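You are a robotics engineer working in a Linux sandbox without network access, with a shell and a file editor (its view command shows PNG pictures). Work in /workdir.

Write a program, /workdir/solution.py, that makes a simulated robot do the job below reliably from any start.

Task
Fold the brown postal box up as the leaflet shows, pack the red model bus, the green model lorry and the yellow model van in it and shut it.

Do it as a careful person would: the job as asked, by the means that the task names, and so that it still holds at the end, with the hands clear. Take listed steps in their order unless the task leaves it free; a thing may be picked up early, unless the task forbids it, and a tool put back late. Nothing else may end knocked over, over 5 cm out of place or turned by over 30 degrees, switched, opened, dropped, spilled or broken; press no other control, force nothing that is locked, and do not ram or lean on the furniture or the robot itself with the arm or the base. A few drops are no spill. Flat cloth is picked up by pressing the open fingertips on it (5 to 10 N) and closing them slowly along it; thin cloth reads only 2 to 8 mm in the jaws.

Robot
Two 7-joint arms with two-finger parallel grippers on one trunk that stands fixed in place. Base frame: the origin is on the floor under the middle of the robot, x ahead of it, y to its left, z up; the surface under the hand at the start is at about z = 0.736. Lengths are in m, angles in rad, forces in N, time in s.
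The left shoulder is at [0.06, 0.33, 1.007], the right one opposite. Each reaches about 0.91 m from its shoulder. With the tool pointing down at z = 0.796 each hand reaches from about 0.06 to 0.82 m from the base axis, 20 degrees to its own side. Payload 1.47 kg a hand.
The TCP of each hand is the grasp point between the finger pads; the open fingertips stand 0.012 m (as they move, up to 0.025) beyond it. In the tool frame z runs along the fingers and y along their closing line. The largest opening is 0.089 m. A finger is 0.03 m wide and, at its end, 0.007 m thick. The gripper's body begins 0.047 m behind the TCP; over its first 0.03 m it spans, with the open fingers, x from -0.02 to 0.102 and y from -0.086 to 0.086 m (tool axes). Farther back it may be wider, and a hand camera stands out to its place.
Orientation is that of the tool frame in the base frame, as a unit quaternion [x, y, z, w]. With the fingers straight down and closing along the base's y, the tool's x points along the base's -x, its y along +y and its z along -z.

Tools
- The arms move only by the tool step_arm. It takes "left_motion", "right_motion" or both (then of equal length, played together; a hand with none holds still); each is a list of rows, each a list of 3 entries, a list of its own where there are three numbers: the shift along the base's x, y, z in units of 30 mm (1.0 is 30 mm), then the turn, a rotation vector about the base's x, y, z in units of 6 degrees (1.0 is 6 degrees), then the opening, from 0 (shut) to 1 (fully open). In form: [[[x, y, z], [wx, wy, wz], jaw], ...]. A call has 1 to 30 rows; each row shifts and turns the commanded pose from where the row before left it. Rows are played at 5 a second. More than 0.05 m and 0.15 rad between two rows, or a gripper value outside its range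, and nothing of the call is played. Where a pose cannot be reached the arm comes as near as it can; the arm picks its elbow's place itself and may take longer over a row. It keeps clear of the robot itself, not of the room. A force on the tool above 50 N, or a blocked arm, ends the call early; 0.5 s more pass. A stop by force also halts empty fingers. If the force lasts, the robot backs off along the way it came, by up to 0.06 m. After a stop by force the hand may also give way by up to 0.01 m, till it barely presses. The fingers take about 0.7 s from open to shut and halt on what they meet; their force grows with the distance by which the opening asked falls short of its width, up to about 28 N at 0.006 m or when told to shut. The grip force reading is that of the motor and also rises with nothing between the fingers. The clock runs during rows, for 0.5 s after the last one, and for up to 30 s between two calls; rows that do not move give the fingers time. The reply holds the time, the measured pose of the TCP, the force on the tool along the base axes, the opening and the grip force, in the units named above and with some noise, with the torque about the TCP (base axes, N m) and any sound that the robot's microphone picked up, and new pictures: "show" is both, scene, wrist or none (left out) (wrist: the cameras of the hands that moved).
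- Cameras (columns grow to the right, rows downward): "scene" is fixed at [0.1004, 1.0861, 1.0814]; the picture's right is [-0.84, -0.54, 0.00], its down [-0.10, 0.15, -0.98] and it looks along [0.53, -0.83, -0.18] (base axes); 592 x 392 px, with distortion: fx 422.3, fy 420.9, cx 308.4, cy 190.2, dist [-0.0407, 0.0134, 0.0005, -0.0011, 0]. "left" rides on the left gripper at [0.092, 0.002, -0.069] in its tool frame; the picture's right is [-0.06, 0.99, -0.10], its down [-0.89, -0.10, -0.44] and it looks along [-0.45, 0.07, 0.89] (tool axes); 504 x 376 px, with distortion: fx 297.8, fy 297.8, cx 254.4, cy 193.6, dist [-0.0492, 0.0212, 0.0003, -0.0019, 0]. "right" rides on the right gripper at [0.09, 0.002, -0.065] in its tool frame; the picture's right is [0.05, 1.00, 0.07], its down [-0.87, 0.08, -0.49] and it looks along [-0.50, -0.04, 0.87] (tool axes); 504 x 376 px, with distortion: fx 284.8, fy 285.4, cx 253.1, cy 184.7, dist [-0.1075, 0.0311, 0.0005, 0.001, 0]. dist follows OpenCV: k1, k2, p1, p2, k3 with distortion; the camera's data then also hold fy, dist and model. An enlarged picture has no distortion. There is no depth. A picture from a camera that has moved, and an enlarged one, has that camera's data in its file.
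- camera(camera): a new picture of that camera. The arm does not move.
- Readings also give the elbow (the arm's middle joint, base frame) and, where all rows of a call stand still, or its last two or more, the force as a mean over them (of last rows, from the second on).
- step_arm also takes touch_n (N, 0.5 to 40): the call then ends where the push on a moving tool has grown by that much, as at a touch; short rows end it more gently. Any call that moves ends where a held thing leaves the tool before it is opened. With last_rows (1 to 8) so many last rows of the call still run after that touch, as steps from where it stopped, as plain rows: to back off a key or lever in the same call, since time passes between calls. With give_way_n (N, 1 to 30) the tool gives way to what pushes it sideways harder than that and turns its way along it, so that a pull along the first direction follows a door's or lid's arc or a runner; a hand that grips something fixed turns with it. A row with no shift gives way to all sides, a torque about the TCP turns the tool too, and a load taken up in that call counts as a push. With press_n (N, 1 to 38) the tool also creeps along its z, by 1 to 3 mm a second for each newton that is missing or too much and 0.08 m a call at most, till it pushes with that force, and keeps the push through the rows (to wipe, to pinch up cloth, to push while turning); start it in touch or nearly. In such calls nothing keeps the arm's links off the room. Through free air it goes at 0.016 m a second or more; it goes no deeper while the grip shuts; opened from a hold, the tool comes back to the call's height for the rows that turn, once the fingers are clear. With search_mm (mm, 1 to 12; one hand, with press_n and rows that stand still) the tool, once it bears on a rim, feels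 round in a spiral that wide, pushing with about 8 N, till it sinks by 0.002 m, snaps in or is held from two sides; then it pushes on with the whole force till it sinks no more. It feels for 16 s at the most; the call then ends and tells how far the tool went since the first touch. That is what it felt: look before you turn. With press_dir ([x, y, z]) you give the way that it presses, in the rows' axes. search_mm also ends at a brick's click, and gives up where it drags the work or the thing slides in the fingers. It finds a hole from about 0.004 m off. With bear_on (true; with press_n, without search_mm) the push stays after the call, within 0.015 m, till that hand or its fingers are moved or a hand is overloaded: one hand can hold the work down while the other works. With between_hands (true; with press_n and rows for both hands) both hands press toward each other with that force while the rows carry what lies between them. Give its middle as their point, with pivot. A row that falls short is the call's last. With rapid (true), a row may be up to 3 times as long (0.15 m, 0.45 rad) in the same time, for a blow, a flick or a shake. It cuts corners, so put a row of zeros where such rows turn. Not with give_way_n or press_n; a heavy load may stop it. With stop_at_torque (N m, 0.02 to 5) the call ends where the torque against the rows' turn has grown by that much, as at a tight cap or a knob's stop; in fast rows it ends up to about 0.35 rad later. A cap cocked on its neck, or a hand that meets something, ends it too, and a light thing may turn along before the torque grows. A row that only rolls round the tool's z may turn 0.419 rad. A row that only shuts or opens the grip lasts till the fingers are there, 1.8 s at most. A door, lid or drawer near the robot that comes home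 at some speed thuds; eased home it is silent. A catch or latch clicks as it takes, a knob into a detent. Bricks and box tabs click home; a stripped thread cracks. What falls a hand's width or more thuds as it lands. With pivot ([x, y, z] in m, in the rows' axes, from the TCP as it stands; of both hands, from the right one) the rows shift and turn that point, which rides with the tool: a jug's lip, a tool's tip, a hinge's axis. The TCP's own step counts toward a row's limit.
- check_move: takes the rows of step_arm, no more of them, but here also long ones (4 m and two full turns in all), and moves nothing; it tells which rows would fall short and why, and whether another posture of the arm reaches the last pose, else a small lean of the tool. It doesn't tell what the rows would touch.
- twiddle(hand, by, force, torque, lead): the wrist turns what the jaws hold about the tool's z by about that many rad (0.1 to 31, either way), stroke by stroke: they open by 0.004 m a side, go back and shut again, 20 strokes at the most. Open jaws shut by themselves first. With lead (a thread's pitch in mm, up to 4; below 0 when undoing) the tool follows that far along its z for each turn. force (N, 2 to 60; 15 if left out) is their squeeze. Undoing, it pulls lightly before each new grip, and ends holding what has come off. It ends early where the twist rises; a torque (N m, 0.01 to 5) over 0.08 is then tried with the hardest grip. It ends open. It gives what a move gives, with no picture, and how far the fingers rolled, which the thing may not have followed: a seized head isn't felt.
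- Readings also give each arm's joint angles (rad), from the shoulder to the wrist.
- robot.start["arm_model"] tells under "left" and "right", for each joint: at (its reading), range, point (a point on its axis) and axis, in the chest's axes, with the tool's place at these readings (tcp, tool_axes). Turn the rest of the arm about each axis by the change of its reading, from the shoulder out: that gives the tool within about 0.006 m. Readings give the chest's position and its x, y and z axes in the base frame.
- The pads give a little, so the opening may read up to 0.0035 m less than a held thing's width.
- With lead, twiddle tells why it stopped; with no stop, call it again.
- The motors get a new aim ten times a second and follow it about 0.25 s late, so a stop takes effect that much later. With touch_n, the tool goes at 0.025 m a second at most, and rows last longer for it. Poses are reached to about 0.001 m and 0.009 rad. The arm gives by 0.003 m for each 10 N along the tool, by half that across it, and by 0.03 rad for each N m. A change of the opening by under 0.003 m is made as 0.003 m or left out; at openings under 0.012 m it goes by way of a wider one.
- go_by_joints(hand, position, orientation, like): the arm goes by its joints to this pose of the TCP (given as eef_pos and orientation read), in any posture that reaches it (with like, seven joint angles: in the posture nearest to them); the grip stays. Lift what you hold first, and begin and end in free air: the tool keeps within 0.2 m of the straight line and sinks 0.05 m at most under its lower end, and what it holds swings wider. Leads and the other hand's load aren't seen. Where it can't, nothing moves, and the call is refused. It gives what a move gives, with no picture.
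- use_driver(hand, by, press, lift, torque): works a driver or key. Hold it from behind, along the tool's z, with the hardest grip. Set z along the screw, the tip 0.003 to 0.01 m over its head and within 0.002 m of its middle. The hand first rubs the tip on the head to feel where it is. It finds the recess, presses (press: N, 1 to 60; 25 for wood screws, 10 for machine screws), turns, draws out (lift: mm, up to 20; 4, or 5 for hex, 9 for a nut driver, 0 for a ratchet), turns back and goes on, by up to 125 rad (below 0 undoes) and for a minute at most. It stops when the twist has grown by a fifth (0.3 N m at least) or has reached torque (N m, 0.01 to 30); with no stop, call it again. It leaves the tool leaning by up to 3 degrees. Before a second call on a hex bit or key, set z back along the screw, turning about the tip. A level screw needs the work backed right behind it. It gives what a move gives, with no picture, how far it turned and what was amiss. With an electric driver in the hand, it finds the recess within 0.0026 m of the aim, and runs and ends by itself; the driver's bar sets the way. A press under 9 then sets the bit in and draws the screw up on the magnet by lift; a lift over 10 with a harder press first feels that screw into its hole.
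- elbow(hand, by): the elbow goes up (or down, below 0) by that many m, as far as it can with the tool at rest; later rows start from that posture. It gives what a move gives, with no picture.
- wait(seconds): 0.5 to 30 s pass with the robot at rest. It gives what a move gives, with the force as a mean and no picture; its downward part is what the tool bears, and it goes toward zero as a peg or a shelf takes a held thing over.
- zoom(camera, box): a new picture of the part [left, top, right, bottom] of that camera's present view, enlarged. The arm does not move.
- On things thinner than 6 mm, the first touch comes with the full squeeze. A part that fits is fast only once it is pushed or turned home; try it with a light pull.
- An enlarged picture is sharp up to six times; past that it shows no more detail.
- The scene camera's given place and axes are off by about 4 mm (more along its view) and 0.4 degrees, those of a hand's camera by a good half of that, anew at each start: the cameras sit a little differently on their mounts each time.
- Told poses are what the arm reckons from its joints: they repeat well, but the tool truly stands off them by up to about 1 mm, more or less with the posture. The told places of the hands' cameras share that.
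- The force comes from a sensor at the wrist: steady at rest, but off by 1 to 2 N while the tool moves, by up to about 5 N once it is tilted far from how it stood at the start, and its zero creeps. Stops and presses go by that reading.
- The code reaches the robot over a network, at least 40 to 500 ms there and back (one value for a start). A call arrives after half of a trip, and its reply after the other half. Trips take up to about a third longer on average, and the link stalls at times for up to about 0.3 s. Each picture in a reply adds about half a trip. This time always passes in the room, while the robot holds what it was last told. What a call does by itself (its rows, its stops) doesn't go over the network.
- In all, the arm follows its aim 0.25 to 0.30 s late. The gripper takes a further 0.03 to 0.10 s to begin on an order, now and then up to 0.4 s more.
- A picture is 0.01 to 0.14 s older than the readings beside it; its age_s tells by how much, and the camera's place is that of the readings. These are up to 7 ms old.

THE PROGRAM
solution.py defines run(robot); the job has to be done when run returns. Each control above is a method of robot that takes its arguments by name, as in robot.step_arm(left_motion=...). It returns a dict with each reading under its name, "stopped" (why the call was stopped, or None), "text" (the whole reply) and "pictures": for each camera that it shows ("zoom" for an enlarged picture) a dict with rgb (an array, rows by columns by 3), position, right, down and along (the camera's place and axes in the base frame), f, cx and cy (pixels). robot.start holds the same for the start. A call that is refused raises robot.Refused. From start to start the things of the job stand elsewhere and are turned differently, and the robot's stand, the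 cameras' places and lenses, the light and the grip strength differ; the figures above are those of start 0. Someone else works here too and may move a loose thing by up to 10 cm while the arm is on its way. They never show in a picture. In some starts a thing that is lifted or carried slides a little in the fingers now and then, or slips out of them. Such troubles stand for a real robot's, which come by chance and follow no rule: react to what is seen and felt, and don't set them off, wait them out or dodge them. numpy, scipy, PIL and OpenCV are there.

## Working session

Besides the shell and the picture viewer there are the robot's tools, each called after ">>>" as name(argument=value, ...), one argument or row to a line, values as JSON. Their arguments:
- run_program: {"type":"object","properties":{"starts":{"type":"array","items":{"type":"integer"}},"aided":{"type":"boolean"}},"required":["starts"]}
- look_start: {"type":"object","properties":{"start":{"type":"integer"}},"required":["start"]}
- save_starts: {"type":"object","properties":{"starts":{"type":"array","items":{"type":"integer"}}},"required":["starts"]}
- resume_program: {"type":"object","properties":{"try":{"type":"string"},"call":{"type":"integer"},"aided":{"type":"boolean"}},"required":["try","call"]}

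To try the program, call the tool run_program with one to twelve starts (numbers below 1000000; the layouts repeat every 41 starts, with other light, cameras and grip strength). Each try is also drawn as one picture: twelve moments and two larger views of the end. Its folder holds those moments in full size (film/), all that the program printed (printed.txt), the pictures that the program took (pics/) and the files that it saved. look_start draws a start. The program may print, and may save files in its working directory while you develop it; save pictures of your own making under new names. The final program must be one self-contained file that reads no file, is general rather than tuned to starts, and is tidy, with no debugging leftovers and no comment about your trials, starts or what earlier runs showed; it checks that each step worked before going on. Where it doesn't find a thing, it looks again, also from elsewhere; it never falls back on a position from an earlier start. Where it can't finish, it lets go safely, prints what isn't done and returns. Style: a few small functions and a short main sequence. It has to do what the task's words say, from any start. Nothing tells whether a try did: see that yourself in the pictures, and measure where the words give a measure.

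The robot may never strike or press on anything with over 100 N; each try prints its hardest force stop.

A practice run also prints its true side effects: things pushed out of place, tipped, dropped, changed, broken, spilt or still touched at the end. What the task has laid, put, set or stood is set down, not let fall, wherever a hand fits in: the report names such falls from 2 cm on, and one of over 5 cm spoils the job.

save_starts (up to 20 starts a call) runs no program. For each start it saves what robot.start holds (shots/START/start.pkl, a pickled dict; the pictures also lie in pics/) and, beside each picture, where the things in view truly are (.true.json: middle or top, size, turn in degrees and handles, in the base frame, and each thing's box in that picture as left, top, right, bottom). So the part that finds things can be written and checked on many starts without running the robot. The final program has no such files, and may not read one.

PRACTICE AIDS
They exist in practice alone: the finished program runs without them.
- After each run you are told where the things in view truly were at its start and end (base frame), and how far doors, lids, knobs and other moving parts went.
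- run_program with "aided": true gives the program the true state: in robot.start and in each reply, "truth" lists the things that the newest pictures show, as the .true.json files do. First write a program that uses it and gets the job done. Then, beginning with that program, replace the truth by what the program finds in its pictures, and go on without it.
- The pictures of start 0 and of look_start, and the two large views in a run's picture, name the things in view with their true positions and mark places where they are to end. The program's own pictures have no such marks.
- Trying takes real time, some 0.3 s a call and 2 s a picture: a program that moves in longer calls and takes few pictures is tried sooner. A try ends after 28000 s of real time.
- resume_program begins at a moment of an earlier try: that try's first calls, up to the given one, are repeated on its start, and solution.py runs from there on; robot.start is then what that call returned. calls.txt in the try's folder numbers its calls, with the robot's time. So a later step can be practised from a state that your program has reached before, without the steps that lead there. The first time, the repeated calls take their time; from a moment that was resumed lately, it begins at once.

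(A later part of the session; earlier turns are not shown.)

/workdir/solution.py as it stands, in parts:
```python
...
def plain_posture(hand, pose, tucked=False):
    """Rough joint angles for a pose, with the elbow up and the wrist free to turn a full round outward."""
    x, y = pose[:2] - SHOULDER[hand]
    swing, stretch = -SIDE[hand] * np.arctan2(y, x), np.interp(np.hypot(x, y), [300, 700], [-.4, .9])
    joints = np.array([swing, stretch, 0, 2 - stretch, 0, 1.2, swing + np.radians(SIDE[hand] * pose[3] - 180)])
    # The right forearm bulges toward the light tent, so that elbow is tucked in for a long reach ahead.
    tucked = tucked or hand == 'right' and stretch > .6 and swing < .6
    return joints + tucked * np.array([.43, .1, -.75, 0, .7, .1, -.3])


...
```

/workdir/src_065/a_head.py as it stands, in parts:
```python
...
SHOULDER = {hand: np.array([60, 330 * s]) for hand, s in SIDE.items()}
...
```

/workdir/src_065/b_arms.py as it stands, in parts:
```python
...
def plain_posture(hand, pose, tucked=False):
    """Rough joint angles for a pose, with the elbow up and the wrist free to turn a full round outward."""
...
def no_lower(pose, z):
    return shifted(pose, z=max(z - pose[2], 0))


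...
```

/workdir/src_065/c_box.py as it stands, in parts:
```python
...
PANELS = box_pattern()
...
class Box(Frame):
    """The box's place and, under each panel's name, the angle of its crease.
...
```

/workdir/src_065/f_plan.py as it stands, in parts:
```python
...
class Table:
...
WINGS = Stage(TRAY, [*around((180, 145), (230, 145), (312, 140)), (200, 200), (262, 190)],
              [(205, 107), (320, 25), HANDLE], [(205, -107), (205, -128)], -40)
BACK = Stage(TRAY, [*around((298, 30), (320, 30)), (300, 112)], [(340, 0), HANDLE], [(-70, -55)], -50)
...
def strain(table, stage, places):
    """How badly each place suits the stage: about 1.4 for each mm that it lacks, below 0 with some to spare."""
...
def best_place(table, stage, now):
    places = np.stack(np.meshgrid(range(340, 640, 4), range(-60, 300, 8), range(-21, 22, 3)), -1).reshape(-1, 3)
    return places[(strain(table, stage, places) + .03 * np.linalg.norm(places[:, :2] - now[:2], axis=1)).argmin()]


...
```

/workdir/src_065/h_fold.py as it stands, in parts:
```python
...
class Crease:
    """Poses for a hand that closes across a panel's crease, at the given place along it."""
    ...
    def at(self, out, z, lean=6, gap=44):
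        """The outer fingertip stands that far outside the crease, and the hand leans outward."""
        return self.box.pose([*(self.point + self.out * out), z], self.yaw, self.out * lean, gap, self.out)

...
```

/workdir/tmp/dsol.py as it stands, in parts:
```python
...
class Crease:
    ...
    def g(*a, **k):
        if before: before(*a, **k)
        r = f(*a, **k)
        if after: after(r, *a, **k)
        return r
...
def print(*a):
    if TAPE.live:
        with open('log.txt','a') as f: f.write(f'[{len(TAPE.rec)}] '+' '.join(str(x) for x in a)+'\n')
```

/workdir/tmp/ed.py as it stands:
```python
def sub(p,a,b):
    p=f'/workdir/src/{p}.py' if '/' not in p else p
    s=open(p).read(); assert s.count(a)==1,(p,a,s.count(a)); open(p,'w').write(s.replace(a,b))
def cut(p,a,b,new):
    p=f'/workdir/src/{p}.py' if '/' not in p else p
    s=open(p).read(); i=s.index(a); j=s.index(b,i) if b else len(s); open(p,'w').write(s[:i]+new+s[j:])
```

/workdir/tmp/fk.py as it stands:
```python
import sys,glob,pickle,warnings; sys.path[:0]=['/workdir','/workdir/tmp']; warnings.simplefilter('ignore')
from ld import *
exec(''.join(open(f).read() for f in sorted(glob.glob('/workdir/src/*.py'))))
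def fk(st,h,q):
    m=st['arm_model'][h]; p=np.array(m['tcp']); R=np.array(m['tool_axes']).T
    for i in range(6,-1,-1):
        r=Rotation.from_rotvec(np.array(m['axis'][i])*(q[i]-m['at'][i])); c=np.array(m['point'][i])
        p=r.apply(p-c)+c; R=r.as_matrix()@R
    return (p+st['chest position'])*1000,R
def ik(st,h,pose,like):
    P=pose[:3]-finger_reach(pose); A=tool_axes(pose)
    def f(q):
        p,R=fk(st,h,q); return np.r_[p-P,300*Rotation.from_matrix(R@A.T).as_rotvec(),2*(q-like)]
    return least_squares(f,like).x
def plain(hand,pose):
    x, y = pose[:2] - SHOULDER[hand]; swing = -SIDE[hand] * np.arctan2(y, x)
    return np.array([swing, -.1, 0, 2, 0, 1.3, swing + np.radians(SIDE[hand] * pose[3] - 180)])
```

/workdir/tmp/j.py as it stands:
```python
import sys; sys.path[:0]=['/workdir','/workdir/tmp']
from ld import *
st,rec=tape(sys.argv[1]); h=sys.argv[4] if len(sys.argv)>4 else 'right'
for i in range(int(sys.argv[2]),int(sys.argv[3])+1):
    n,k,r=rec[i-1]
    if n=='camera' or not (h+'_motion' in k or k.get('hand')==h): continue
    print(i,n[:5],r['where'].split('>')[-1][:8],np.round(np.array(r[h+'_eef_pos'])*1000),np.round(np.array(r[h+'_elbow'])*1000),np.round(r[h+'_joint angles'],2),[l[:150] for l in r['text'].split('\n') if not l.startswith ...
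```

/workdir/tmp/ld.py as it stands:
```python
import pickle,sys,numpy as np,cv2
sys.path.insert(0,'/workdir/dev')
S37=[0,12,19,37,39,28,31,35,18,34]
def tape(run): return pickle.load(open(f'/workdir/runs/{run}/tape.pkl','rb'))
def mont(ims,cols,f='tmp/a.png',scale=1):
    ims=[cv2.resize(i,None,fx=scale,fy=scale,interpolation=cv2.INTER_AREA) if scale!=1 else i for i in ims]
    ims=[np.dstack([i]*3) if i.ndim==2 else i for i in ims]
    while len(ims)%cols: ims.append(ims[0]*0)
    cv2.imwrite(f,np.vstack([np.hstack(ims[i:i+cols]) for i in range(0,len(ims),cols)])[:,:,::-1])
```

View /workdir/tmp/ver.png

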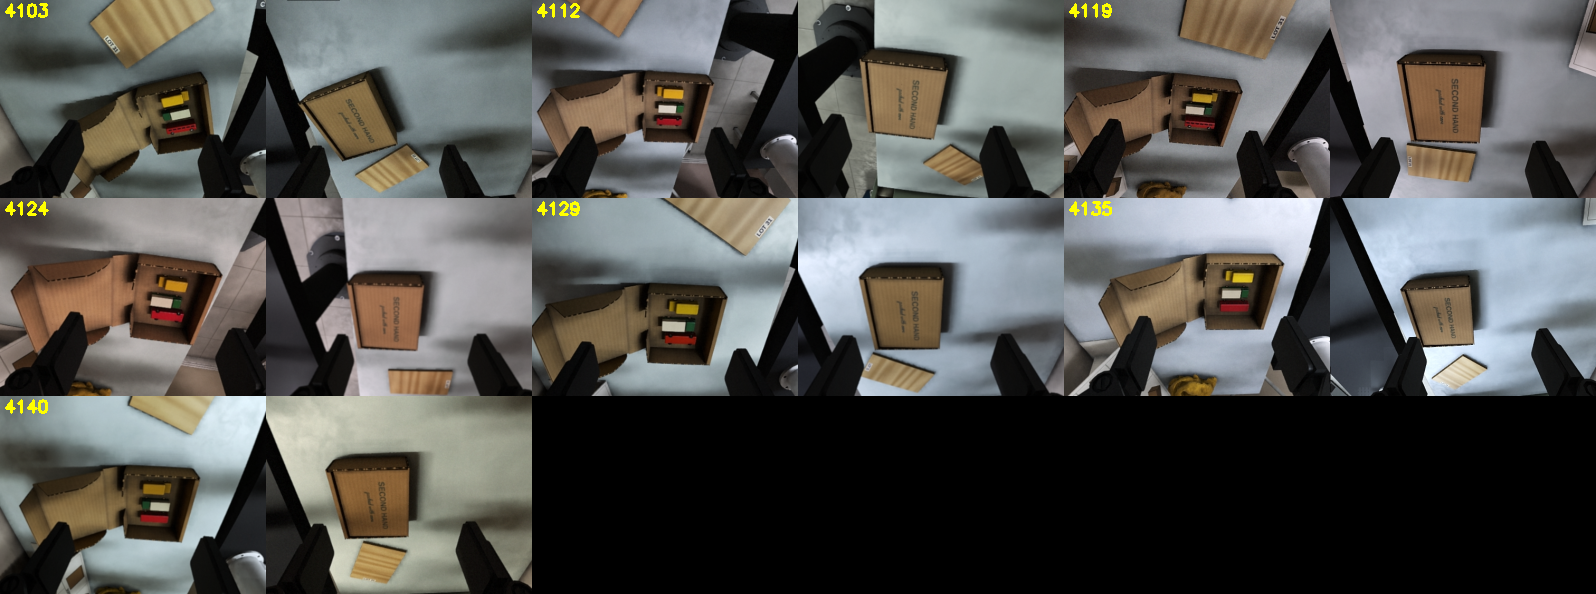

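```bash
cd /workdir && python3 tmp/j.py 066_start4129 244 275; python3 - <<'E'
import glob,cv2,numpy as np,json
P=[p for p in sorted(glob.glob('/workdir/runs/065_start4140/pics/*.png')) if '/000_' not in p]
L=[l.split() for l in open('/workdir/runs/065_start4140/calls.txt') if l[0].isdigit()]
C=[int(l[0]) for l in L if l[3]=='camera']
print(len(P),len(C))
T=[cv2.imread(p) for p,c in zip(P,C) if c in (152,153,176,177,200,201)]
cv2.imwrite('/workdir/tmp/a.png',np.vstack([np.hstack(T[0::2]),np.hstack(T[1::2])]))
E
python3 - <<'E'
import sys,glob; sys.path[:0]=['/workdir','/workdir/tmp']
from ld import *
for d in sorted(glob.glob('/workdir/runs/066_*')+glob.glob('/workdir/runs/056_*')):
    st,rec=tape(d.split('/')[-1])
    o=[]
    for i,(n,k,r) in enumerate(rec):
        if k.get('press_n')==35:
            o.append([np.round(rec[j][2]['right_ft_force']).astype(int).tolist() for j in range(i-2,i+2)]+[rec[j][2].get('heard') for j in range(i-7,i+2) if rec[j][2].get('heard')]+[j-i for j in range(i-7,i+2) if rec[j][2].get('heard')])
    print(d[-8:],o)
E
```

```text
244 step_ approach [594.  49. 916.] [ 253. -229. 1210.] [ 0.43  0.65  0.23  1.31 -0.06  1.13  0.64] []
247 step_ approach [595.  49. 773.] [ 282. -214. 1168.] [ 0.44  0.83  0.2   1.44 -0.08  0.83  0.64] []
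251 step_ prise_up [595.  58. 757.] [ 289. -205. 1151.] [ 0.46  0.89  0.21  1.37 -0.12  0.85  0.68] []
252 step_ prise_up [596.  59. 757.] [ 289. -204. 1149.] [ 0.46  0.9   0.21  1.36 -0.12  0.86  0.69] []
253 step_ prise_up [596.  75. 790.] [ 283. -201. 1156.] [ 0.48  0.87  0.22  1.3  -0.11  0.94  0.7 ] []
254 step_ prise_up [594.  50. 760.] [ 290. -229. 1167.] [ 0.36  0.83  0.28  1.51 -0.04  0.71  0.58] []
255 step_ overfold [595. 100. 788.] [ 295. -238. 1165.] [0.29 0.85 0.41 1.5  0.08 0.62 0.49] ['the right forearm leant on something, up to 27 N', 'stops so far: 1', 'stopped in row 18 (right hand): the arm was blocked (forearm on something outside); the commanded pose is now the measured one']
257 step_ attempt [431.  31. 982.] [ 136. -271. 1289.] [ 0.5   0.16  0.29  1.81 -0.05  1.18  2.38] ['the right forearm leant on something, up to 6 N', 'stops so far: 1']
260 step_ approach [ 291. -169. 1012.] [ -35. -446. 1264.] [ 0.83 -0.7  -0.17  2.51 -0.11  1.33  0.72] ['stops so far: 1']
263 step_ approach [ 291. -169. 1011.] [ -36. -446. 1264.] [ 0.82 -0.7  -0.17  2.51 -0.11  1.33  0.72] ['stops so far: 1']
265 step_ attempt [437.  31. 983.] [ 141. -271. 1287.] [ 0.45  0.17  0.34  1.8  -0.06  1.18  2.38] ['stops so far: 1']
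266 go_by attempt [436.  30. 984.] [ 130. -262. 1288.] [ 0.78  0.16 -0.01  1.8  -0.    1.18  2.34] ['stops so far: 1']
269 step_ approach [602.  83. 942.] [ 259. -196. 1184.] [0.58 0.76 0.09 1.04 0.02 1.28 0.62] ['stops so far: 1']
272 step_ approach [602.  83. 942.] [ 258. -196. 1184.] [0.58 0.76 0.09 1.04 0.02 1.28 0.62] ['stops so far: 1']
274 step_ set_abou [602.  83. 772.] [ 280. -183. 1143.] [0.57 0.92 0.08 1.26 0.02 0.91 0.6 ] ['stops so far: 1']
106 106
start101 [[[-3, -4, 13], [-2, -3, 11], [-11, -13, 35], [-7, -9, 34], 'click, click', 1]]
start104 [[[-5, -4, 12], [-2, -3, 11], [-11, -11, 35], [-6, -8, 33], 'click, click', 1]]
start123 [[[-3, -3, 12], [-2, -5, 12], [-11, -12, 35], [-6, -7, 33], 'click, click', 1]]
start152 [[[0, -2, 11], [0, -2, 10], [-9, -11, 35], [-7, -10, 34], 'click, click', 1]]
_start42 [[[-2, -4, 12], [-2, -3, 12], [-9, -13, 34], [-6, -9, 33], 'click, click', 1]]
_start43 [[[1, 0, 8], [1, 0, 11], [-7, -7, 34], [-6, -8, 34], 'click, click', 1]]
_start52 [[[0, -2, 7], [-2, -4, 12], [-10, -11, 34], [-8, -10, 34], 'click, click', 1]]
_start53 []
_start65 [[[-4, -2, 12], [-2, -2, 11], [-11, -12, 35], [-7, -8, 34], 'click, click', 1]]
_start76 [[[-2, -2, 10], [-1, -2, 11], [-10, -12, 35], [-8, -10, 33], 'click, click', 0]]
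_start85 [[[-3, -2, 11], [-2, -3, 12], [-10, -13, 34], [-8, -10, 34], 'click, click', 0]]
tart4103 [[[-1, -4, 11], [-1, -4, 12], [-9, -14, 34], [-5, -10, 33], 'click, click', 1]]
tart4112 [[[-4, -3, 13], [-3, -2, 13], [-11, -10, 34], [-9, -10, 34], 'click, click', 1]]
tart4119 [[[-3, -4, 11], [-2, -4, 12], [-12, -14, 36], [-8, -10, 34], 'click, click', 1]]
tart4124 [[[-5, -3, 12], [-4, -4, 12], [-12, -11, 34], [-9, -8, 33], 'click, click', 0]]
tart4129 [[[-1, 0, 10], [-2, 0, 11], [-10, -10, 36], [-8, -10, 34], 'click, click', 1]]
tart4135 [[[-4, -2, 13], [-2, -2, 11], [-10, -12, 35], [-8, -9, 33], 'click, click', 0]]
tart4140 [[[-4, -4, 12], [-2, -3, 11], [-9, -11, 34], [-6, -7, 34], 'click, click', 1]]
```

View /workdir/tmp/a.png

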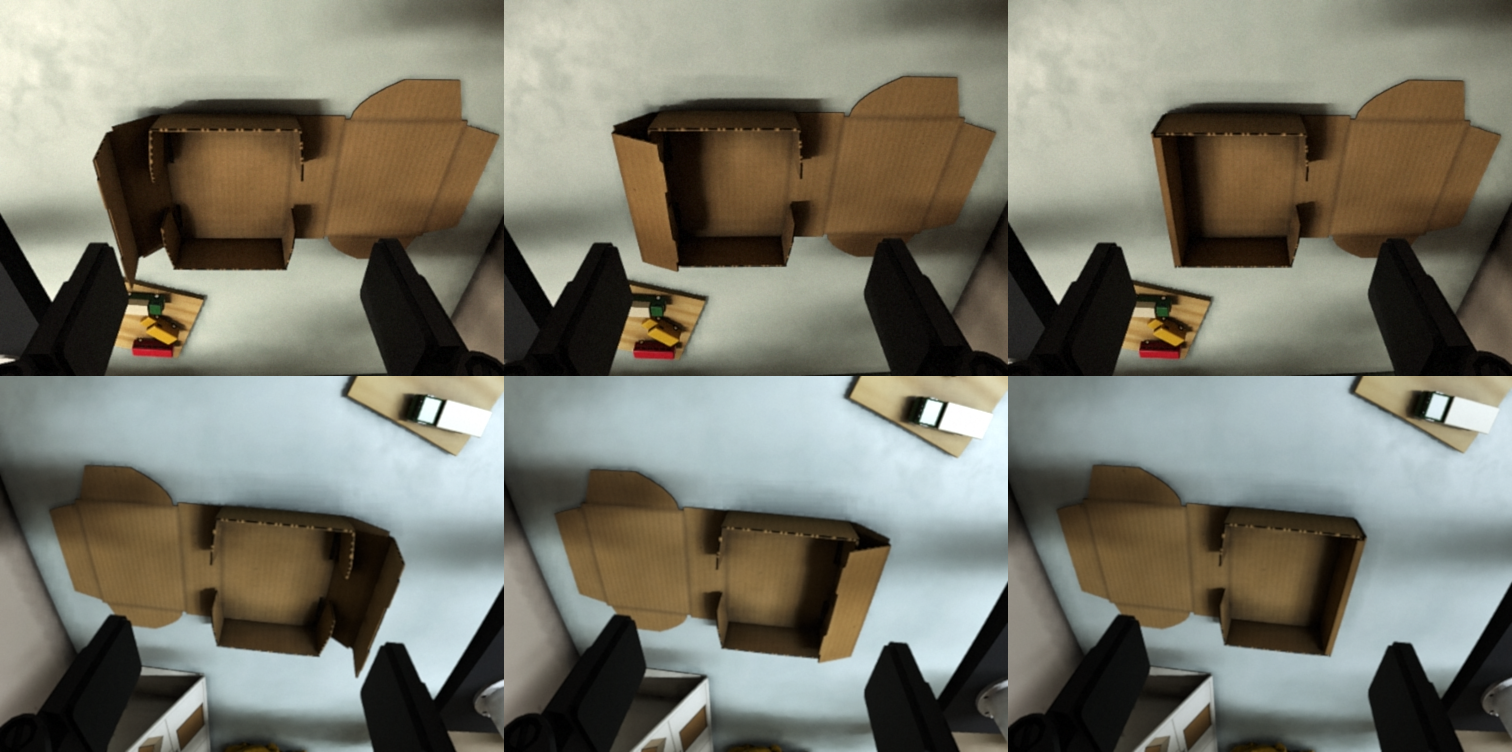

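```bash
cd /workdir && cat > tmp/t30.py <<'E'
import sys; sys.path[:0]=['/workdir','/workdir/tmp']
from fk import *
def frames(st,h,q):
    m=st['arm_model'][h]; P=[np.array(p) for p in m['point']]; A=[np.array(a) for a in m['axis']]
    for i in range(6,-1,-1):
        r=Rotation.from_rotvec(np.array(m['axis'][i])*(q[i]-m['at'][i])); c=np.array(m['point'][i])
        for j in range(i+1,7): P[j]=r.apply(P[j]-c)+c; A[j]=r.apply(A[j])
    return (np.array(P)+st['chest position'])*1000,np.array(A)
def bulge(st,q):
    P,A=frames(st,'right',q); n=A[3]*np.sign(-A[3][1]); e,w=P[3],P[5]
    return np.array([e+t*(w-e)+135*n for t in np.linspace(.1,.9,9)])
def gap(st,q,corner):
    b=bulge(st,q)[:,:2]; d=b[-1]-b[0]; d/=np.linalg.norm(d); return -(np.array(corner)-b[0])@[-d[1],d[0]]
if __name__=='__main__':
  for d in sorted(glob.glob('/workdir/runs/066_*')+glob.glob('/workdir/runs/05[356]_*')):
    st,rec=tape(d.split('/')[-1])
    sw=[t for r in [st]+[c[2] for c in rec[:20]] for t in r.get('truth',[]) if 'switch' in t['name']]
    if not sw: continue
    c=np.array(sw[0]['centre'][:2])*1000+(-14,51)
    G=[(round(gap(st,r['right_joint angles'],c)),i+1,r['where'].split('>')[-2:],np.round(r['right_joint angles'][2],2),np.round(np.array(r['right_eef_pos'][:2])*1000),np.round(np.array(r['right_elbow'][:2])*1000)) for i,(n,k,r) in enumerate(rec) if 'right_joint angles' in r and bulge(st,r['right_joint angles'])[-1,0]>c[0]]
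    G.sort(key=lambda g:g[0]); 
    if G: print(d[-8:],c.round(),*G[0])
E
python3 tmp/t30.py
```

```text
_start59 [ 465. -395.] 110 19 ['slide_blank', 'approach'] 0.56 [531.  27.] [ 246. -274.]
start152 [ 418. -315.] -3 1 ['survey'] -0.08 [ 500. -135.] [ 110. -307.]
_start53 [ 352. -628.] 15 9 ['survey'] -2.7 [ 376. -595.] [ 352. -369.]
_start76 [ 444. -535.] 205 316 ['fold_wing', 'overfold'] 0.31 [548.  53.] [ 263. -247.]
_start85 [ 504. -286.] 54 303 ['fold_wing', 'overfold'] 0.48 [606. 142.] [ 313. -226.]
tart4103 [ 504. -286.] 66 307 ['fold_wing', 'overfold'] 0.31 [606. 144.] [ 299. -206.]
tart4112 [ 518. -367.] 55 324 ['close_in', 'look_closely'] -0.48 [ 659. -155.] [ 241. -232.]
tart4124 [ 410. -395.] 9 1 ['survey', 'draw_in'] -1.29 [ 475. -178.] [ 135. -428.]
tart4129 [ 418. -315.] -3 1 ['survey', 'draw_in'] 0.06 [ 500. -134.] [ 111. -307.]
```

```bash
cd /workdir && cat > tmp/t31.py <<'E'
from t30 import *
import os
st0,rec=tape('066_start4129'); print('contact',gap(st0,rec[254][2]['right_joint angles'],(418,-315)))
print([(i+1,r['where'].split('>')[-1],round(gap(st0,r['right_joint angles'],(418,-315)))) for i,(n,k,r) in enumerate(rec) if i>20 and 'right_motion' in k and r['right_elbow'][2]<1.27 and bulge(st0,r['right_joint angles'])[-1,0]>418 and gap(st0,r['right_joint angles'],(418,-315))<50])
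seen={}
for d in sorted(glob.glob('/workdir/runs/0[456]*_start*/marks.pkl'))[::-1]:
    run=d.split('/')[-2]; L=int(run.split('start')[1])%41
    if L in seen or int(run[:3])<44: continue
    tb=pickle.load(open(d,'rb'))[1]
    if not tb: continue
    st,rec=tape(run)
    sw=[t for r in [st]+[c[2] for c in rec[:20]] for t in r.get('truth',[]) if 'switch' in t['name']]
    seen[L]=1
    if not sw: continue
    c=np.array(sw[0]['centre'][:2])*1000+(-14,51)
    if c[1]<-400: continue
    table=Table(*tb); g=best_place(table,BACK,np.array([420,130,0])); w=best_place(table,WINGS,g)
    p=g if strain(table,WINGS,g)<max(strain(table,WINGS,w)+7,1) else w
    box=Box(dict.fromkeys(PANELS,0),x=p[0],y=p[1],yaw=p[2],z=736); cr=Crease(box,'right wing',205)
    a=no_lower(cr.at(51,15),890); b=cr.at(-31,10,28,24)
    x,y=a[:2]-SHOULDER['right']; o=[]
    for like in (plain_posture('right',a,True),plain_posture('right',a,True)-np.array([.43,.1,-.75,0,.7,.1,-.3])):
        q=ik(st,'right',a,like)
        for s in np.linspace(0,1,5): q=ik(st,'right',a+s*(b-a),q)
        o+=[round(gap(st,q,c)),q.round(2)]
    print(L,c.round(),p,'swing',np.arctan2(y,x).round(2),'r',round(np.hypot(x,y)),*o[:3])
E
cd tmp && python3 t31.py; python3 -c "
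from ld import *
st,rec=tape('066_start4129'); print(st['arm_model']['right']['range'])"
```

```text
contact 12.38828951711166
[(99, 'fold_ears', 43), (100, 'fold_ears', 45), (114, 'attempt', 42), (118, 'approach', 37), (122, 'approach', 46), (123, 'set_about', 46), (124, 'set_about', 47), (125, 'set_about', 47), (132, 'attempt', 46), (133, 'attempt', 47), (138, 'approach', 46), (141, 'approach', 46), (142, 'set_about', 46), (143, 'set_about', 47), (144, 'set_about', 46), (148, 'attempt', 47), (149, 'attempt', 46), (153, 'approach', 48), (156, 'approach', 47), (157, 'set_about', 46), (158, 'set_about', 47), (159, 'set_about', 47), (162, 'lock_inner_wall', 48), (163, 'lock_inner_wall', 47), (228, 'set_about', 45), (230, 'set_about', 46), (231, 'set_about', 47), (239, 'attempt', 48), (240, 'attempt', 48), (244, 'approach', 34), (247, 'approach', 30), (251, 'prise_up', 34), (252, 'prise_up', 35), (253, 'prise_up', 41), (254, 'prise_up', 16), (255, 'overfold', 12), (277, 'overfold', 24), (529, 'shut', 33)]
29 [ 418. -315.] [380 132   0] swing 0.59 r 631 111 [ 0.95  0.85 -0.5   1.56  1.14  0.84 -0.17] 17
24 [ 410. -395.] [380 132   0] swing 0.59 r 631 182 [ 0.95  0.85 -0.5   1.56  1.14  0.84 -0.17] 74
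12 [ 518. -367.] [424 172   0] swing 0.6 r 690 203 [ 0.89  1.04 -0.51  1.21  1.11  0.94 -0.02] 124
3 [ 504. -286.] [392 188   0] swing 0.65 r 674 146 [ 0.97  0.98 -0.51  1.33  1.13  0.88 -0.03] 70
30 [ 459. -327.] [380 132   0] swing 0.59 r 631 138 [ 0.95  0.85 -0.5   1.56  1.14  0.84 -0.17] 53
18 [ 465. -395.] [352 132   0] swing 0.61 r 608 209 [ 1.    0.78 -0.49  1.67  1.16  0.79 -0.19] 118
16 [ 490. -337.] [384 148   0] swing 0.61 r 644 167 [ 0.96  0.88 -0.51  1.5   1.14  0.85 -0.13] 85
21 [ 412. -358.] [344 116   0] swing 0.6 r 593 146 [ 0.99  0.73 -0.48  1.75  1.16  0.77 -0.23] 53
17 [ 450. -372.] [384 148   0] swing 0.61 r 644 183 [ 0.96  0.88 -0.51  1.49  1.14  0.85 -0.13] 86
15 [ 647. -378.] [380 132   0] swing 0.59 r 631 256 [ 0.95  0.85 -0.5   1.56  1.14  0.84 -0.17] 211
6 [ 602. -317.] [396 188   0] swing 0.64 r 677 216 [ 0.96  0.99 -0.51  1.31  1.12  0.89 -0.02] 156
28 [ 528. -365.] [380 132   0] swing 0.59 r 631 199 [ 0.95  0.85 -0.5   1.56  1.14  0.84 -0.17] 126
[[-3.05433, 3.05433], [-2.02458, 2.05949], [-3.05433, 3.05433], [-0.05236, 3.15905], [-3.05433, 3.05433], [-1.65806, 3.10669], [-3.05433, 3.05433]]
```

```bash
cd /workdir && cat > tmp/t32.py <<'E'
from t30 import *
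from collections import defaultdict
D=defaultdict(list)
for d in sorted(glob.glob('/workdir/runs/066_*')+glob.glob('/workdir/runs/05[356]_*')):
    st,rec=tape(d.split('/')[-1])
    o=[(np.round(r['right_joint angles'][2],2)) for n,k,r in rec if 'right_motion' in k and k.get('touch_n')==35 and 'fold_wing' in r['where']]
    print(d[-5:],*o,re.findall(r'RW \S+',open(d+'/log.txt').read()),end=' | ')
    for i,(n,k,r) in enumerate(rec[:-1]):
        if n!='camera' and rec[i+1][0]=='camera':
            x,y=np.array(r['right_eef_pos'][:2])*1000-SHOULDER['right']
            if np.hypot(x,y)>608: D[r['where'].split('attempt>')[-1]].append(round(np.arctan2(y,x)*100))
print()
for k,v in D.items(): print(k,sorted(v))
E
cd tmp && python3 t32.py
```

```text
rt125 0.55 ['RW 94/100'] | rt154 0.3 0.28 0.3 ['RW -15/98', 'RW -15/112', 'RW 5/103', 'RW 5/103', 'RW -20/103'] | art41 -0.43 ['RW 96/nan'] | art44 0.28 ['RW 95/nan'] | art59 0.3 ['RW 94/98'] | art60 0.36 ['RW 98/nan'] | rt195 -0.44 ['RW 95/100'] | rt101 0.32 ['RW 175/nan', 'RW 175/100', 'RW 175/100', 'RW 175/100', 'RW 175/100', 'RW 175/100', 'RW 175/99'] | rt104 0.28 ['RW 98/98'] | rt123 -0.43 ['RW 135/nan', 'RW 135/97', 'RW 135/97', 'RW 135/97', 'RW 135/97', 'RW 135/97', 'RW 135/97', 'RW 135/97'] | rt152 0.3 ['RW 95/nan'] | art42 0.31 ['RW 96/98'] | art43 -0.42 ['RW 94/nan'] | art52 -0.42 ['RW 98/97'] | art53 [] | art65 0.46 ['RW 97/nan'] | art76 0.31 ['RW 98/99'] | art85 0.48 ['RW 97/nan'] | t4103 0.31 ['RW 94/nan'] | t4112 -0.43 ['RW 94/nan'] | t4119 0.34 ['RW 96/nan'] | t4124 0.45 ['RW 98/nan'] | t4129 0.41 0.3 ['RW 67/64', 'RW 96/nan'] | t4135 0.45 ['RW 99/98'] | t4140 -0.39 ['RW 98/99'] | 
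slide_blank>approach [61, 64, 79, 79, 84, 84, 84, 85, 85, 86, 86, 86, 87, 88, 88, 90, 91, 91, 91, 92, 93, 93, 94, 94, 94, 94, 94, 95, 95, 95, 95, 95, 95, 96, 96, 97, 97, 97, 98, 98, 98, 99, 99, 100, 101, 101]
fold_inner_wall>overfold>set_about>approach [70, 70, 71, 71, 72, 72, 72, 72, 72, 72, 72, 73, 73, 73, 73, 76, 76, 76, 76]
raise_front_wall>carry_up>set_about>approach [70, 71, 71, 71, 71, 71, 72, 72, 72, 72, 72, 72, 72, 72, 73, 73, 75, 75, 75, 76]
lock_inner_wall>set_about>approach [70, 70, 71, 71, 71, 71, 72, 72, 72, 72, 72, 72, 72, 73, 73, 73, 75, 75, 75, 76]
fold_wing>overfold>set_about>approach [59, 59, 59, 59, 59, 60, 60, 60, 60, 61, 62, 62, 62, 62, 65, 65, 65, 66, 66, 67, 70, 71, 71, 72, 72, 72, 73, 73, 74, 74, 74, 74, 74, 76, 77, 77, 77, 78, 79, 80, 85, 86, 88, 88]
fold_side>overfold>set_about>approach [78, 78, 79, 79, 81, 87, 89, 93, 93, 100, 100, 101, 102, 104, 104, 105]
fold_ears>set_about>approach [78, 78, 78, 79, 81, 86, 88, 100, 101, 101, 102, 104, 104, 105]
fold_flap>overfold>set_about>approach [70, 71, 71, 72, 72, 73, 73, 73, 74, 74, 74, 74, 74, 77, 77, 78, 79, 80, 80, 88, 90]
place_tray>look>look [73]
pack>find_models [44, 44, 44, 44, 90, 90, 90, 90, 95, 95, 95]
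work>look>look [64]
lift_flap>overfold>set_about>approach [108, 112]
raise_back_wall>carry_up>set_about>approach [108, 112]
set_down [91]
pick>look_closely [90]
pick>close_in>look_closely [28, 29, 39, 85, 86]
pick>close_in [29, 29, 40]
pack>find_models>attempt [44, 96, 96, 96, 96]
pack>look>look>attempt [73]
```

```bash
cd /workdir && python3 - <<'E'
import sys; sys.path.insert(0,'/workdir/tmp')
from ed import *
sub('b_arms','stretch > .6 and swing < .6\n','stretch > .6 and swing < .68\n')
E
./mk2 final && echo built && cp -r src src_067 && awk 'length>120' solution.py && python3 -m pyflakes solution.py 2>&1 | head; wc -l solution.py; grep -n "truth\|pickle\|open(" solution.py
```

```text
built
python3.13: No module named pyflakes
1249 solution.py
```

>>> run_program(
  starts=[5002,5005,5008,5014,5018,5019,5020,5023,5031,5032,5037,5042],
)

```text
start 5002: the program ran to its end; ended at 945 s after 409 calls; force stops 0; side effects: none; picture: runs/067_start5002/film.png
truly, at the start (base frame, m): brown postal box middle [0.596, 0.17, 0.738], turned -88.0 degrees; red model bus middle [0.505, -0.164, 0.755], turned -89.0 degrees; brown postal box inside top [0.597, 0.17, 0.739], turned -88.0 degrees; green model lorry middle [0.561, -0.149, 0.756], turned 75.0 degrees; yellow model van middle [0.455, -0.15, 0.756], turned -73.0 degrees; brown postal box inner wall middle [0.441, 0.166, 0.738], turned to -0.0 degrees (shut 90.0, open 0.0); brown postal box wall top middle [0.47, 0.167, 0.738], turned to -0.0 degrees (shut 90.0, open 0.0); brown postal box front wall middle [0.499, 0.167, 0.738], turned to -0.0 degrees (shut 90.0, open 0.0); brown postal box right front ear middle [0.501, 0.056, 0.738], turned to -0.0 degrees (shut 90.0, open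 0.0); brown postal box left front ear middle [0.495, 0.279, 0.738], turned to -0.0 degrees (shut 90.0, open 0.0); brown postal box right side middle [0.599, 0.058, 0.738], turned to -0.0 degrees (shut 90.0, open 0.0); brown postal box left side middle [0.593, 0.282, 0.738], turned to -0.0 degrees (shut 90.0, open 0.0); model board middle [0.5, -0.164, 0.741], turned -89.0 degrees; brown postal box back wall middle [0.693, 0.173, 0.738], turned to -0.0 degrees (shut 90.0, open 0.0); brown postal box right back ear middle [0.696, 0.061, 0.738], turned to 0.0 degrees (shut 90.0, open 0.0); brown postal box left back ear middle [0.689, 0.285, 0.738], turned to 0.0 degrees (shut 90.0, open 0.0)
truly, at the end (base frame, m): brown postal box left lid wing middle [0.47, 0.235, 0.769], turned to 97.1 degrees (shut 90.0, open 0.0); brown postal box right lid wing middle [0.453, 0.076, 0.769], turned to 97.4 degrees (shut 90.0, open 0.0); brown postal box left side middle [0.467, 0.242, 0.764], turned to 89.7 degrees (shut 90.0, open 0.0); brown postal box lid middle [0.464, 0.155, 0.788], turned to 92.9 degrees (shut 90.0, open 0.0); brown postal box right side middle [0.448, 0.07, 0.764], turned to 89.5 degrees (shut 90.0, open 0.0); brown postal box wall top middle [0.389, 0.164, 0.789], turned to 86.2 degrees (shut 90.0, open 0.0); brown postal box back wall middle [0.53, 0.148, 0.764], turned to 87.6 degrees (shut 90.0, open 0.0); brown postal box lid flap middle [0.398, 0.163, 0.767], turned to 86.8 degrees (shut 90.0, open 0.0); brown postal box inner wall middle [0.393, 0.163, 0.764], turned to 92.9 degrees (shut 90.0, open 0.0); brown postal box front wall middle [0.386, 0.164, 0.764], turned to 89.4 degrees (shut 90.0, open 0.0); model board middle [0.5, -0.164, 0.741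], turned -89.0 degrees
truly, parts that move: brown postal box inner wall turns from 90 (shut) to 0 (open) degrees: -0 at the start, -0.5 to 144.6 on the way, 92.9 at the end; brown postal box wall top turns from 90 (shut) to 0 (open) degrees: -0 at the start, -0.2 to 87.6 on the way, 86.2 at the end; brown postal box front wall turns from 90 (shut) to 0 (open) degrees: -0 at the start, -0 to 90.6 on the way, 89.4 at the end; brown postal box right front ear turns from 90 (shut) to 0 (open) degrees: -0 at the start, -31.8 to 160.4 on the way, 89.6 at the end; brown postal box left front ear turns from 90 (shut) to 0 (open) degrees: -0 at the start, -30.8 to 158.7 on the way, 89.6 at the end; brown postal box right side turns from 90 (shut) to 0 (open) degrees: -0 at the start, -0 to 147.8 on the way, 89.5 at the end; brown postal box left side turns from 90 (shut) to 0 (open) degrees: -0 at the start, -0 to 147.6 on the way, 89.7 at the end; brown postal box back wall turns from 90 (shut) to 0 (open) degrees: -0 at the start, -0.6 to 90.5 on the way, 87.6 at the end

start 5005: the program ran to its end; ended at 996 s after 426 calls; force stops 0; side effects: none; picture: runs/067_start5005/film.png
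truly, at the start (base frame, m): brown postal box middle [0.434, 0.306, 0.738], turned 31.0 degrees; red model bus middle [0.365, -0.087, 0.756], turned 135.0 degrees; brown postal box inside top [0.434, 0.307, 0.739], turned 31.0 degrees; green model lorry middle [0.44, -0.045, 0.757], turned -26.0 degrees; yellow model van middle [0.474, -0.003, 0.757], turned -170.0 degrees; brown postal box right side middle [0.53, 0.364, 0.738], turned to -0.0 degrees (shut 90.0, open 0.0); brown postal box right back ear middle [0.48, 0.446, 0.738], turned to 0.0 degrees (shut 90.0, open 0.0); brown postal box back wall middle [0.384, 0.389, 0.738], turned to -0.0 degrees (shut 90.0, open 0.0); brown postal box right front ear middle [0.581, 0.28, 0.738], turned to -0.0 degrees (shut 90.0, open 0.0); model board middle [0.429, -0.04, 0.741], turned 129.0 degrees; brown postal box front wall middle [0.485, 0.222, 0.738], turned to -0.0 degrees (shut 90.0, open 0.0); brown postal box right lid wing middle [0.421, 0.522, 0.738], turned to 0.0 degrees (shut 90.0, open 0.0); brown postal box wall top middle [0.5, 0.198, 0.738], turned to -0.0 degrees (shut 90.0, open 0.0); brown postal box lid middle [0.336, 0.467, 0.738], turned to 0.0 degrees (shut 90.0, open 0.0); brown postal box left side middle [0.339, 0.247, 0.738], turned to -0.0 degrees (shut 90.0, open 0.0); brown postal box left back ear middle [0.289, 0.33, 0.738], turned to 0.0 degrees (shut 90.0, open 0.0)
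truly, at the end (base frame, m): brown postal box left back ear middle [0.385, 0.244, 0.764], turned to 89.4 degrees (shut 90.0, open 0.0); brown postal box right lid wing middle [0.374, 0.092, 0.769], turned to 96.1 degrees (shut 90.0, open 0.0); brown postal box right side middle [0.373, 0.084, 0.763], turned to 89.5 degrees (shut 90.0, open 0.0); brown postal box lid middle [0.348, 0.168, 0.788], turned to 93.3 degrees (shut 90.0, open 0.0); brown postal box back wall middle [0.409, 0.191, 0.763], turned to 87.6 degrees (shut 90.0, open 0.0); brown postal box left lid wing middle [0.317, 0.241, 0.769], turned to 97.2 degrees (shut 90.0, open 0.0); brown postal box left side middle [0.311, 0.246, 0.763], turned to 89.5 degrees (shut 90.0, open 0.0); model board middle [0.429, -0.04, 0.741], turned 129.0 degrees; brown postal box wall top middle [0.278, 0.141, 0.789], turned to 85.3 degrees (shut 90.0, open 0.0); brown postal box lid flap middle [0.285, 0.144, 0.766], turned to 86.4 degrees (shut 90.0, open 0.0); brown postal box inner wall middle [0.281, 0.142, 0.764], turned to 93.8 degrees (shut 90.0, open 0.0); brown postal box front wall middle [0.274, 0.139, 0.763], turned to 89.5 degrees (shut 90.0, open 0.0); light tent light switch middle [0.518, -0.337, 0.839], turned to -10.0 degrees (shut -10.0, open 10.0)
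truly, parts that move: brown postal box right side turns from 90 (shut) to 0 (open) degrees: -0 at the start, -0 to 150.6 on the way, 89.5 at the end; brown postal box right back ear turns from 90 (shut) to 0 (open) degrees: 0 at the start, -43.5 to 159 on the way, 89.4 at the end; brown postal box back wall turns from 90 (shut) to 0 (open) degrees: -0 at the start, -0.7 to 90.5 on the way, 87.6 at the end; brown postal box right front ear turns from 90 (shut) to 0 (open) degrees: -0 at the start, -43.5 to 159.3 on the way, 89.6 at the end; brown postal box front wall turns from 90 (shut) to 0 (open) degrees: -0 at the start, -0 to 90.5 on the way, 89.5 at the end; brown postal box right lid wing turns from 90 (shut) to 0 (open) degrees: 0 at the start, 0 to 164.1 on the way, 96.1 at the end; brown postal box wall top turns from 90 (shut) to 0 (open) degrees: -0 at the start, -1.8 to 86.7 on the way, 85.3 at the end; brown postal box lid turns from 90 (shut) to 0 (open) degrees: 0 at the start, -0.5 to 93.3 on the way, 93.3 at the end

start 5008: the program ran to its end; ended at 916 s after 392 calls; force stops 0; side effects: none; picture: runs/067_start5008/film.png
truly, at the start (base frame, m): brown postal box middle [0.549, 0.142, 0.737], turned -111.0 degrees; red model bus middle [0.626, -0.08, 0.757], turned 112.0 degrees; brown postal box inside top [0.55, 0.142, 0.739], turned -111.0 degrees; green model lorry middle [0.582, -0.126, 0.756], turned -85.0 degrees; yellow model van middle [0.524, -0.117, 0.756], turned 95.0 degrees; light tent light switch middle [0.616, -0.368, 0.837], turned to -10.0 degrees (shut -10.0, open 10.0); model board middle [0.585, -0.108, 0.741], turned -72.0 degrees; brown postal box inner wall middle [0.404, 0.197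, 0.737], turned to -0.0 degrees (shut 90.0, open 0.0); brown postal box wall top middle [0.43, 0.187, 0.737], turned to -0.0 degrees (shut 90.0, open 0.0); brown postal box front wall middle [0.457, 0.177, 0.737], turned to -0.0 degrees (shut 90.0, open 0.0); brown postal box right side middle [0.509, 0.037, 0.737], turned to -0.0 degrees (shut 90.0, open 0.0); brown postal box left front ear middle [0.497, 0.282, 0.737], turned to -0.0 degrees (shut 90.0, open 0.0); brown postal box right front ear middle [0.418, 0.072, 0.737], turned to -0.0 degrees (shut 90.0, open 0.0); brown postal box right back ear middle [0.6, 0.004, 0.737], turned to 0.0 degrees (shut 90.0, open 0.0); brown postal box left side middle [0.588, 0.248, 0.737], turned to -0.0 degrees (shut 90.0, open 0.0); brown postal box right lid wing middle [0.693, -0.02, 0.737], turned to 0.0 degrees (shut 90.0, open 0.0)
truly, at the end (base frame, m): brown postal box left lid wing middle [0.428, 0.237, 0.768], turned to 97.4 degrees (shut 90.0, open 0.0); brown postal box right lid wing middle [0.428, 0.077, 0.768], turned to 96.0 degrees (shut 90.0, open 0.0); brown postal box left side middle [0.424, 0.244, 0.763], turned to 89.8 degrees (shut 90.0, open 0.0); brown postal box lid middle [0.431, 0.157, 0.787], turned to 93.1 degrees (shut 90.0, open 0.0); brown postal box right side middle [0.424, 0.07, 0.763], turned to 89.5 degrees (shut 90.0, open 0.0); brown postal box back wall middle [0.497, 0.157, 0.763], turned to 87.6 degrees (shut 90.0, open 0.0); brown postal box wall top middle [0.356, 0.157, 0.789], turned to 86.0 degrees (shut 90.0, open 0.0); brown postal box lid flap middle [0.364, 0.157, 0.766], turned to 86.6 degrees (shut 90.0, open 0.0); brown postal box inner wall middle [0.359, 0.157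, 0.764], turned to 93.2 degrees (shut 90.0, open 0.0); brown postal box front wall middle [0.352, 0.157, 0.763], turned to 89.4 degrees (shut 90.0, open 0.0); model board middle [0.584, -0.108, 0.741], turned -72.0 degrees
truly, parts that move: light tent light switch turns from -10 (shut) to 10 (open) degrees: -10 at the start, -10 to -10 on the way, -10 at the end; brown postal box inner wall turns from 90 (shut) to 0 (open) degrees: -0 at the start, -0.9 to 145.8 on the way, 93.2 at the end; brown postal box wall top turns from 90 (shut) to 0 (open) degrees: -0 at the start, -1.9 to 87.3 on the way, 86 at the end; brown postal box front wall turns from 90 (shut) to 0 (open) degrees: -0 at the start, -0 to 90.6 on the way, 89.4 at the end; brown postal box right side turns from 90 (shut) to 0 (open) degrees: -0 at the start, -0 to 150.8 on the way, 89.5 at the end; brown postal box left front ear turns from 90 (shut) to 0 (open) degrees: -0 at the start, -27.9 to 159 on the way, 89.6 at the end; brown postal box right front ear turns from 90 (shut) to 0 (open) degrees: -0 at the start, -44.2 to 159.6 on the way, 89.6 at the end; brown postal box right back ear turns from 90 (shut) to 0 (open) degrees: 0 at the start, -44.2 to 159.2 on the way, 89.4 at the end

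start 5014: the program ran to its end; ended at 931 s after 390 calls; force stops 0; side effects: none; picture: runs/067_start5014/film.png
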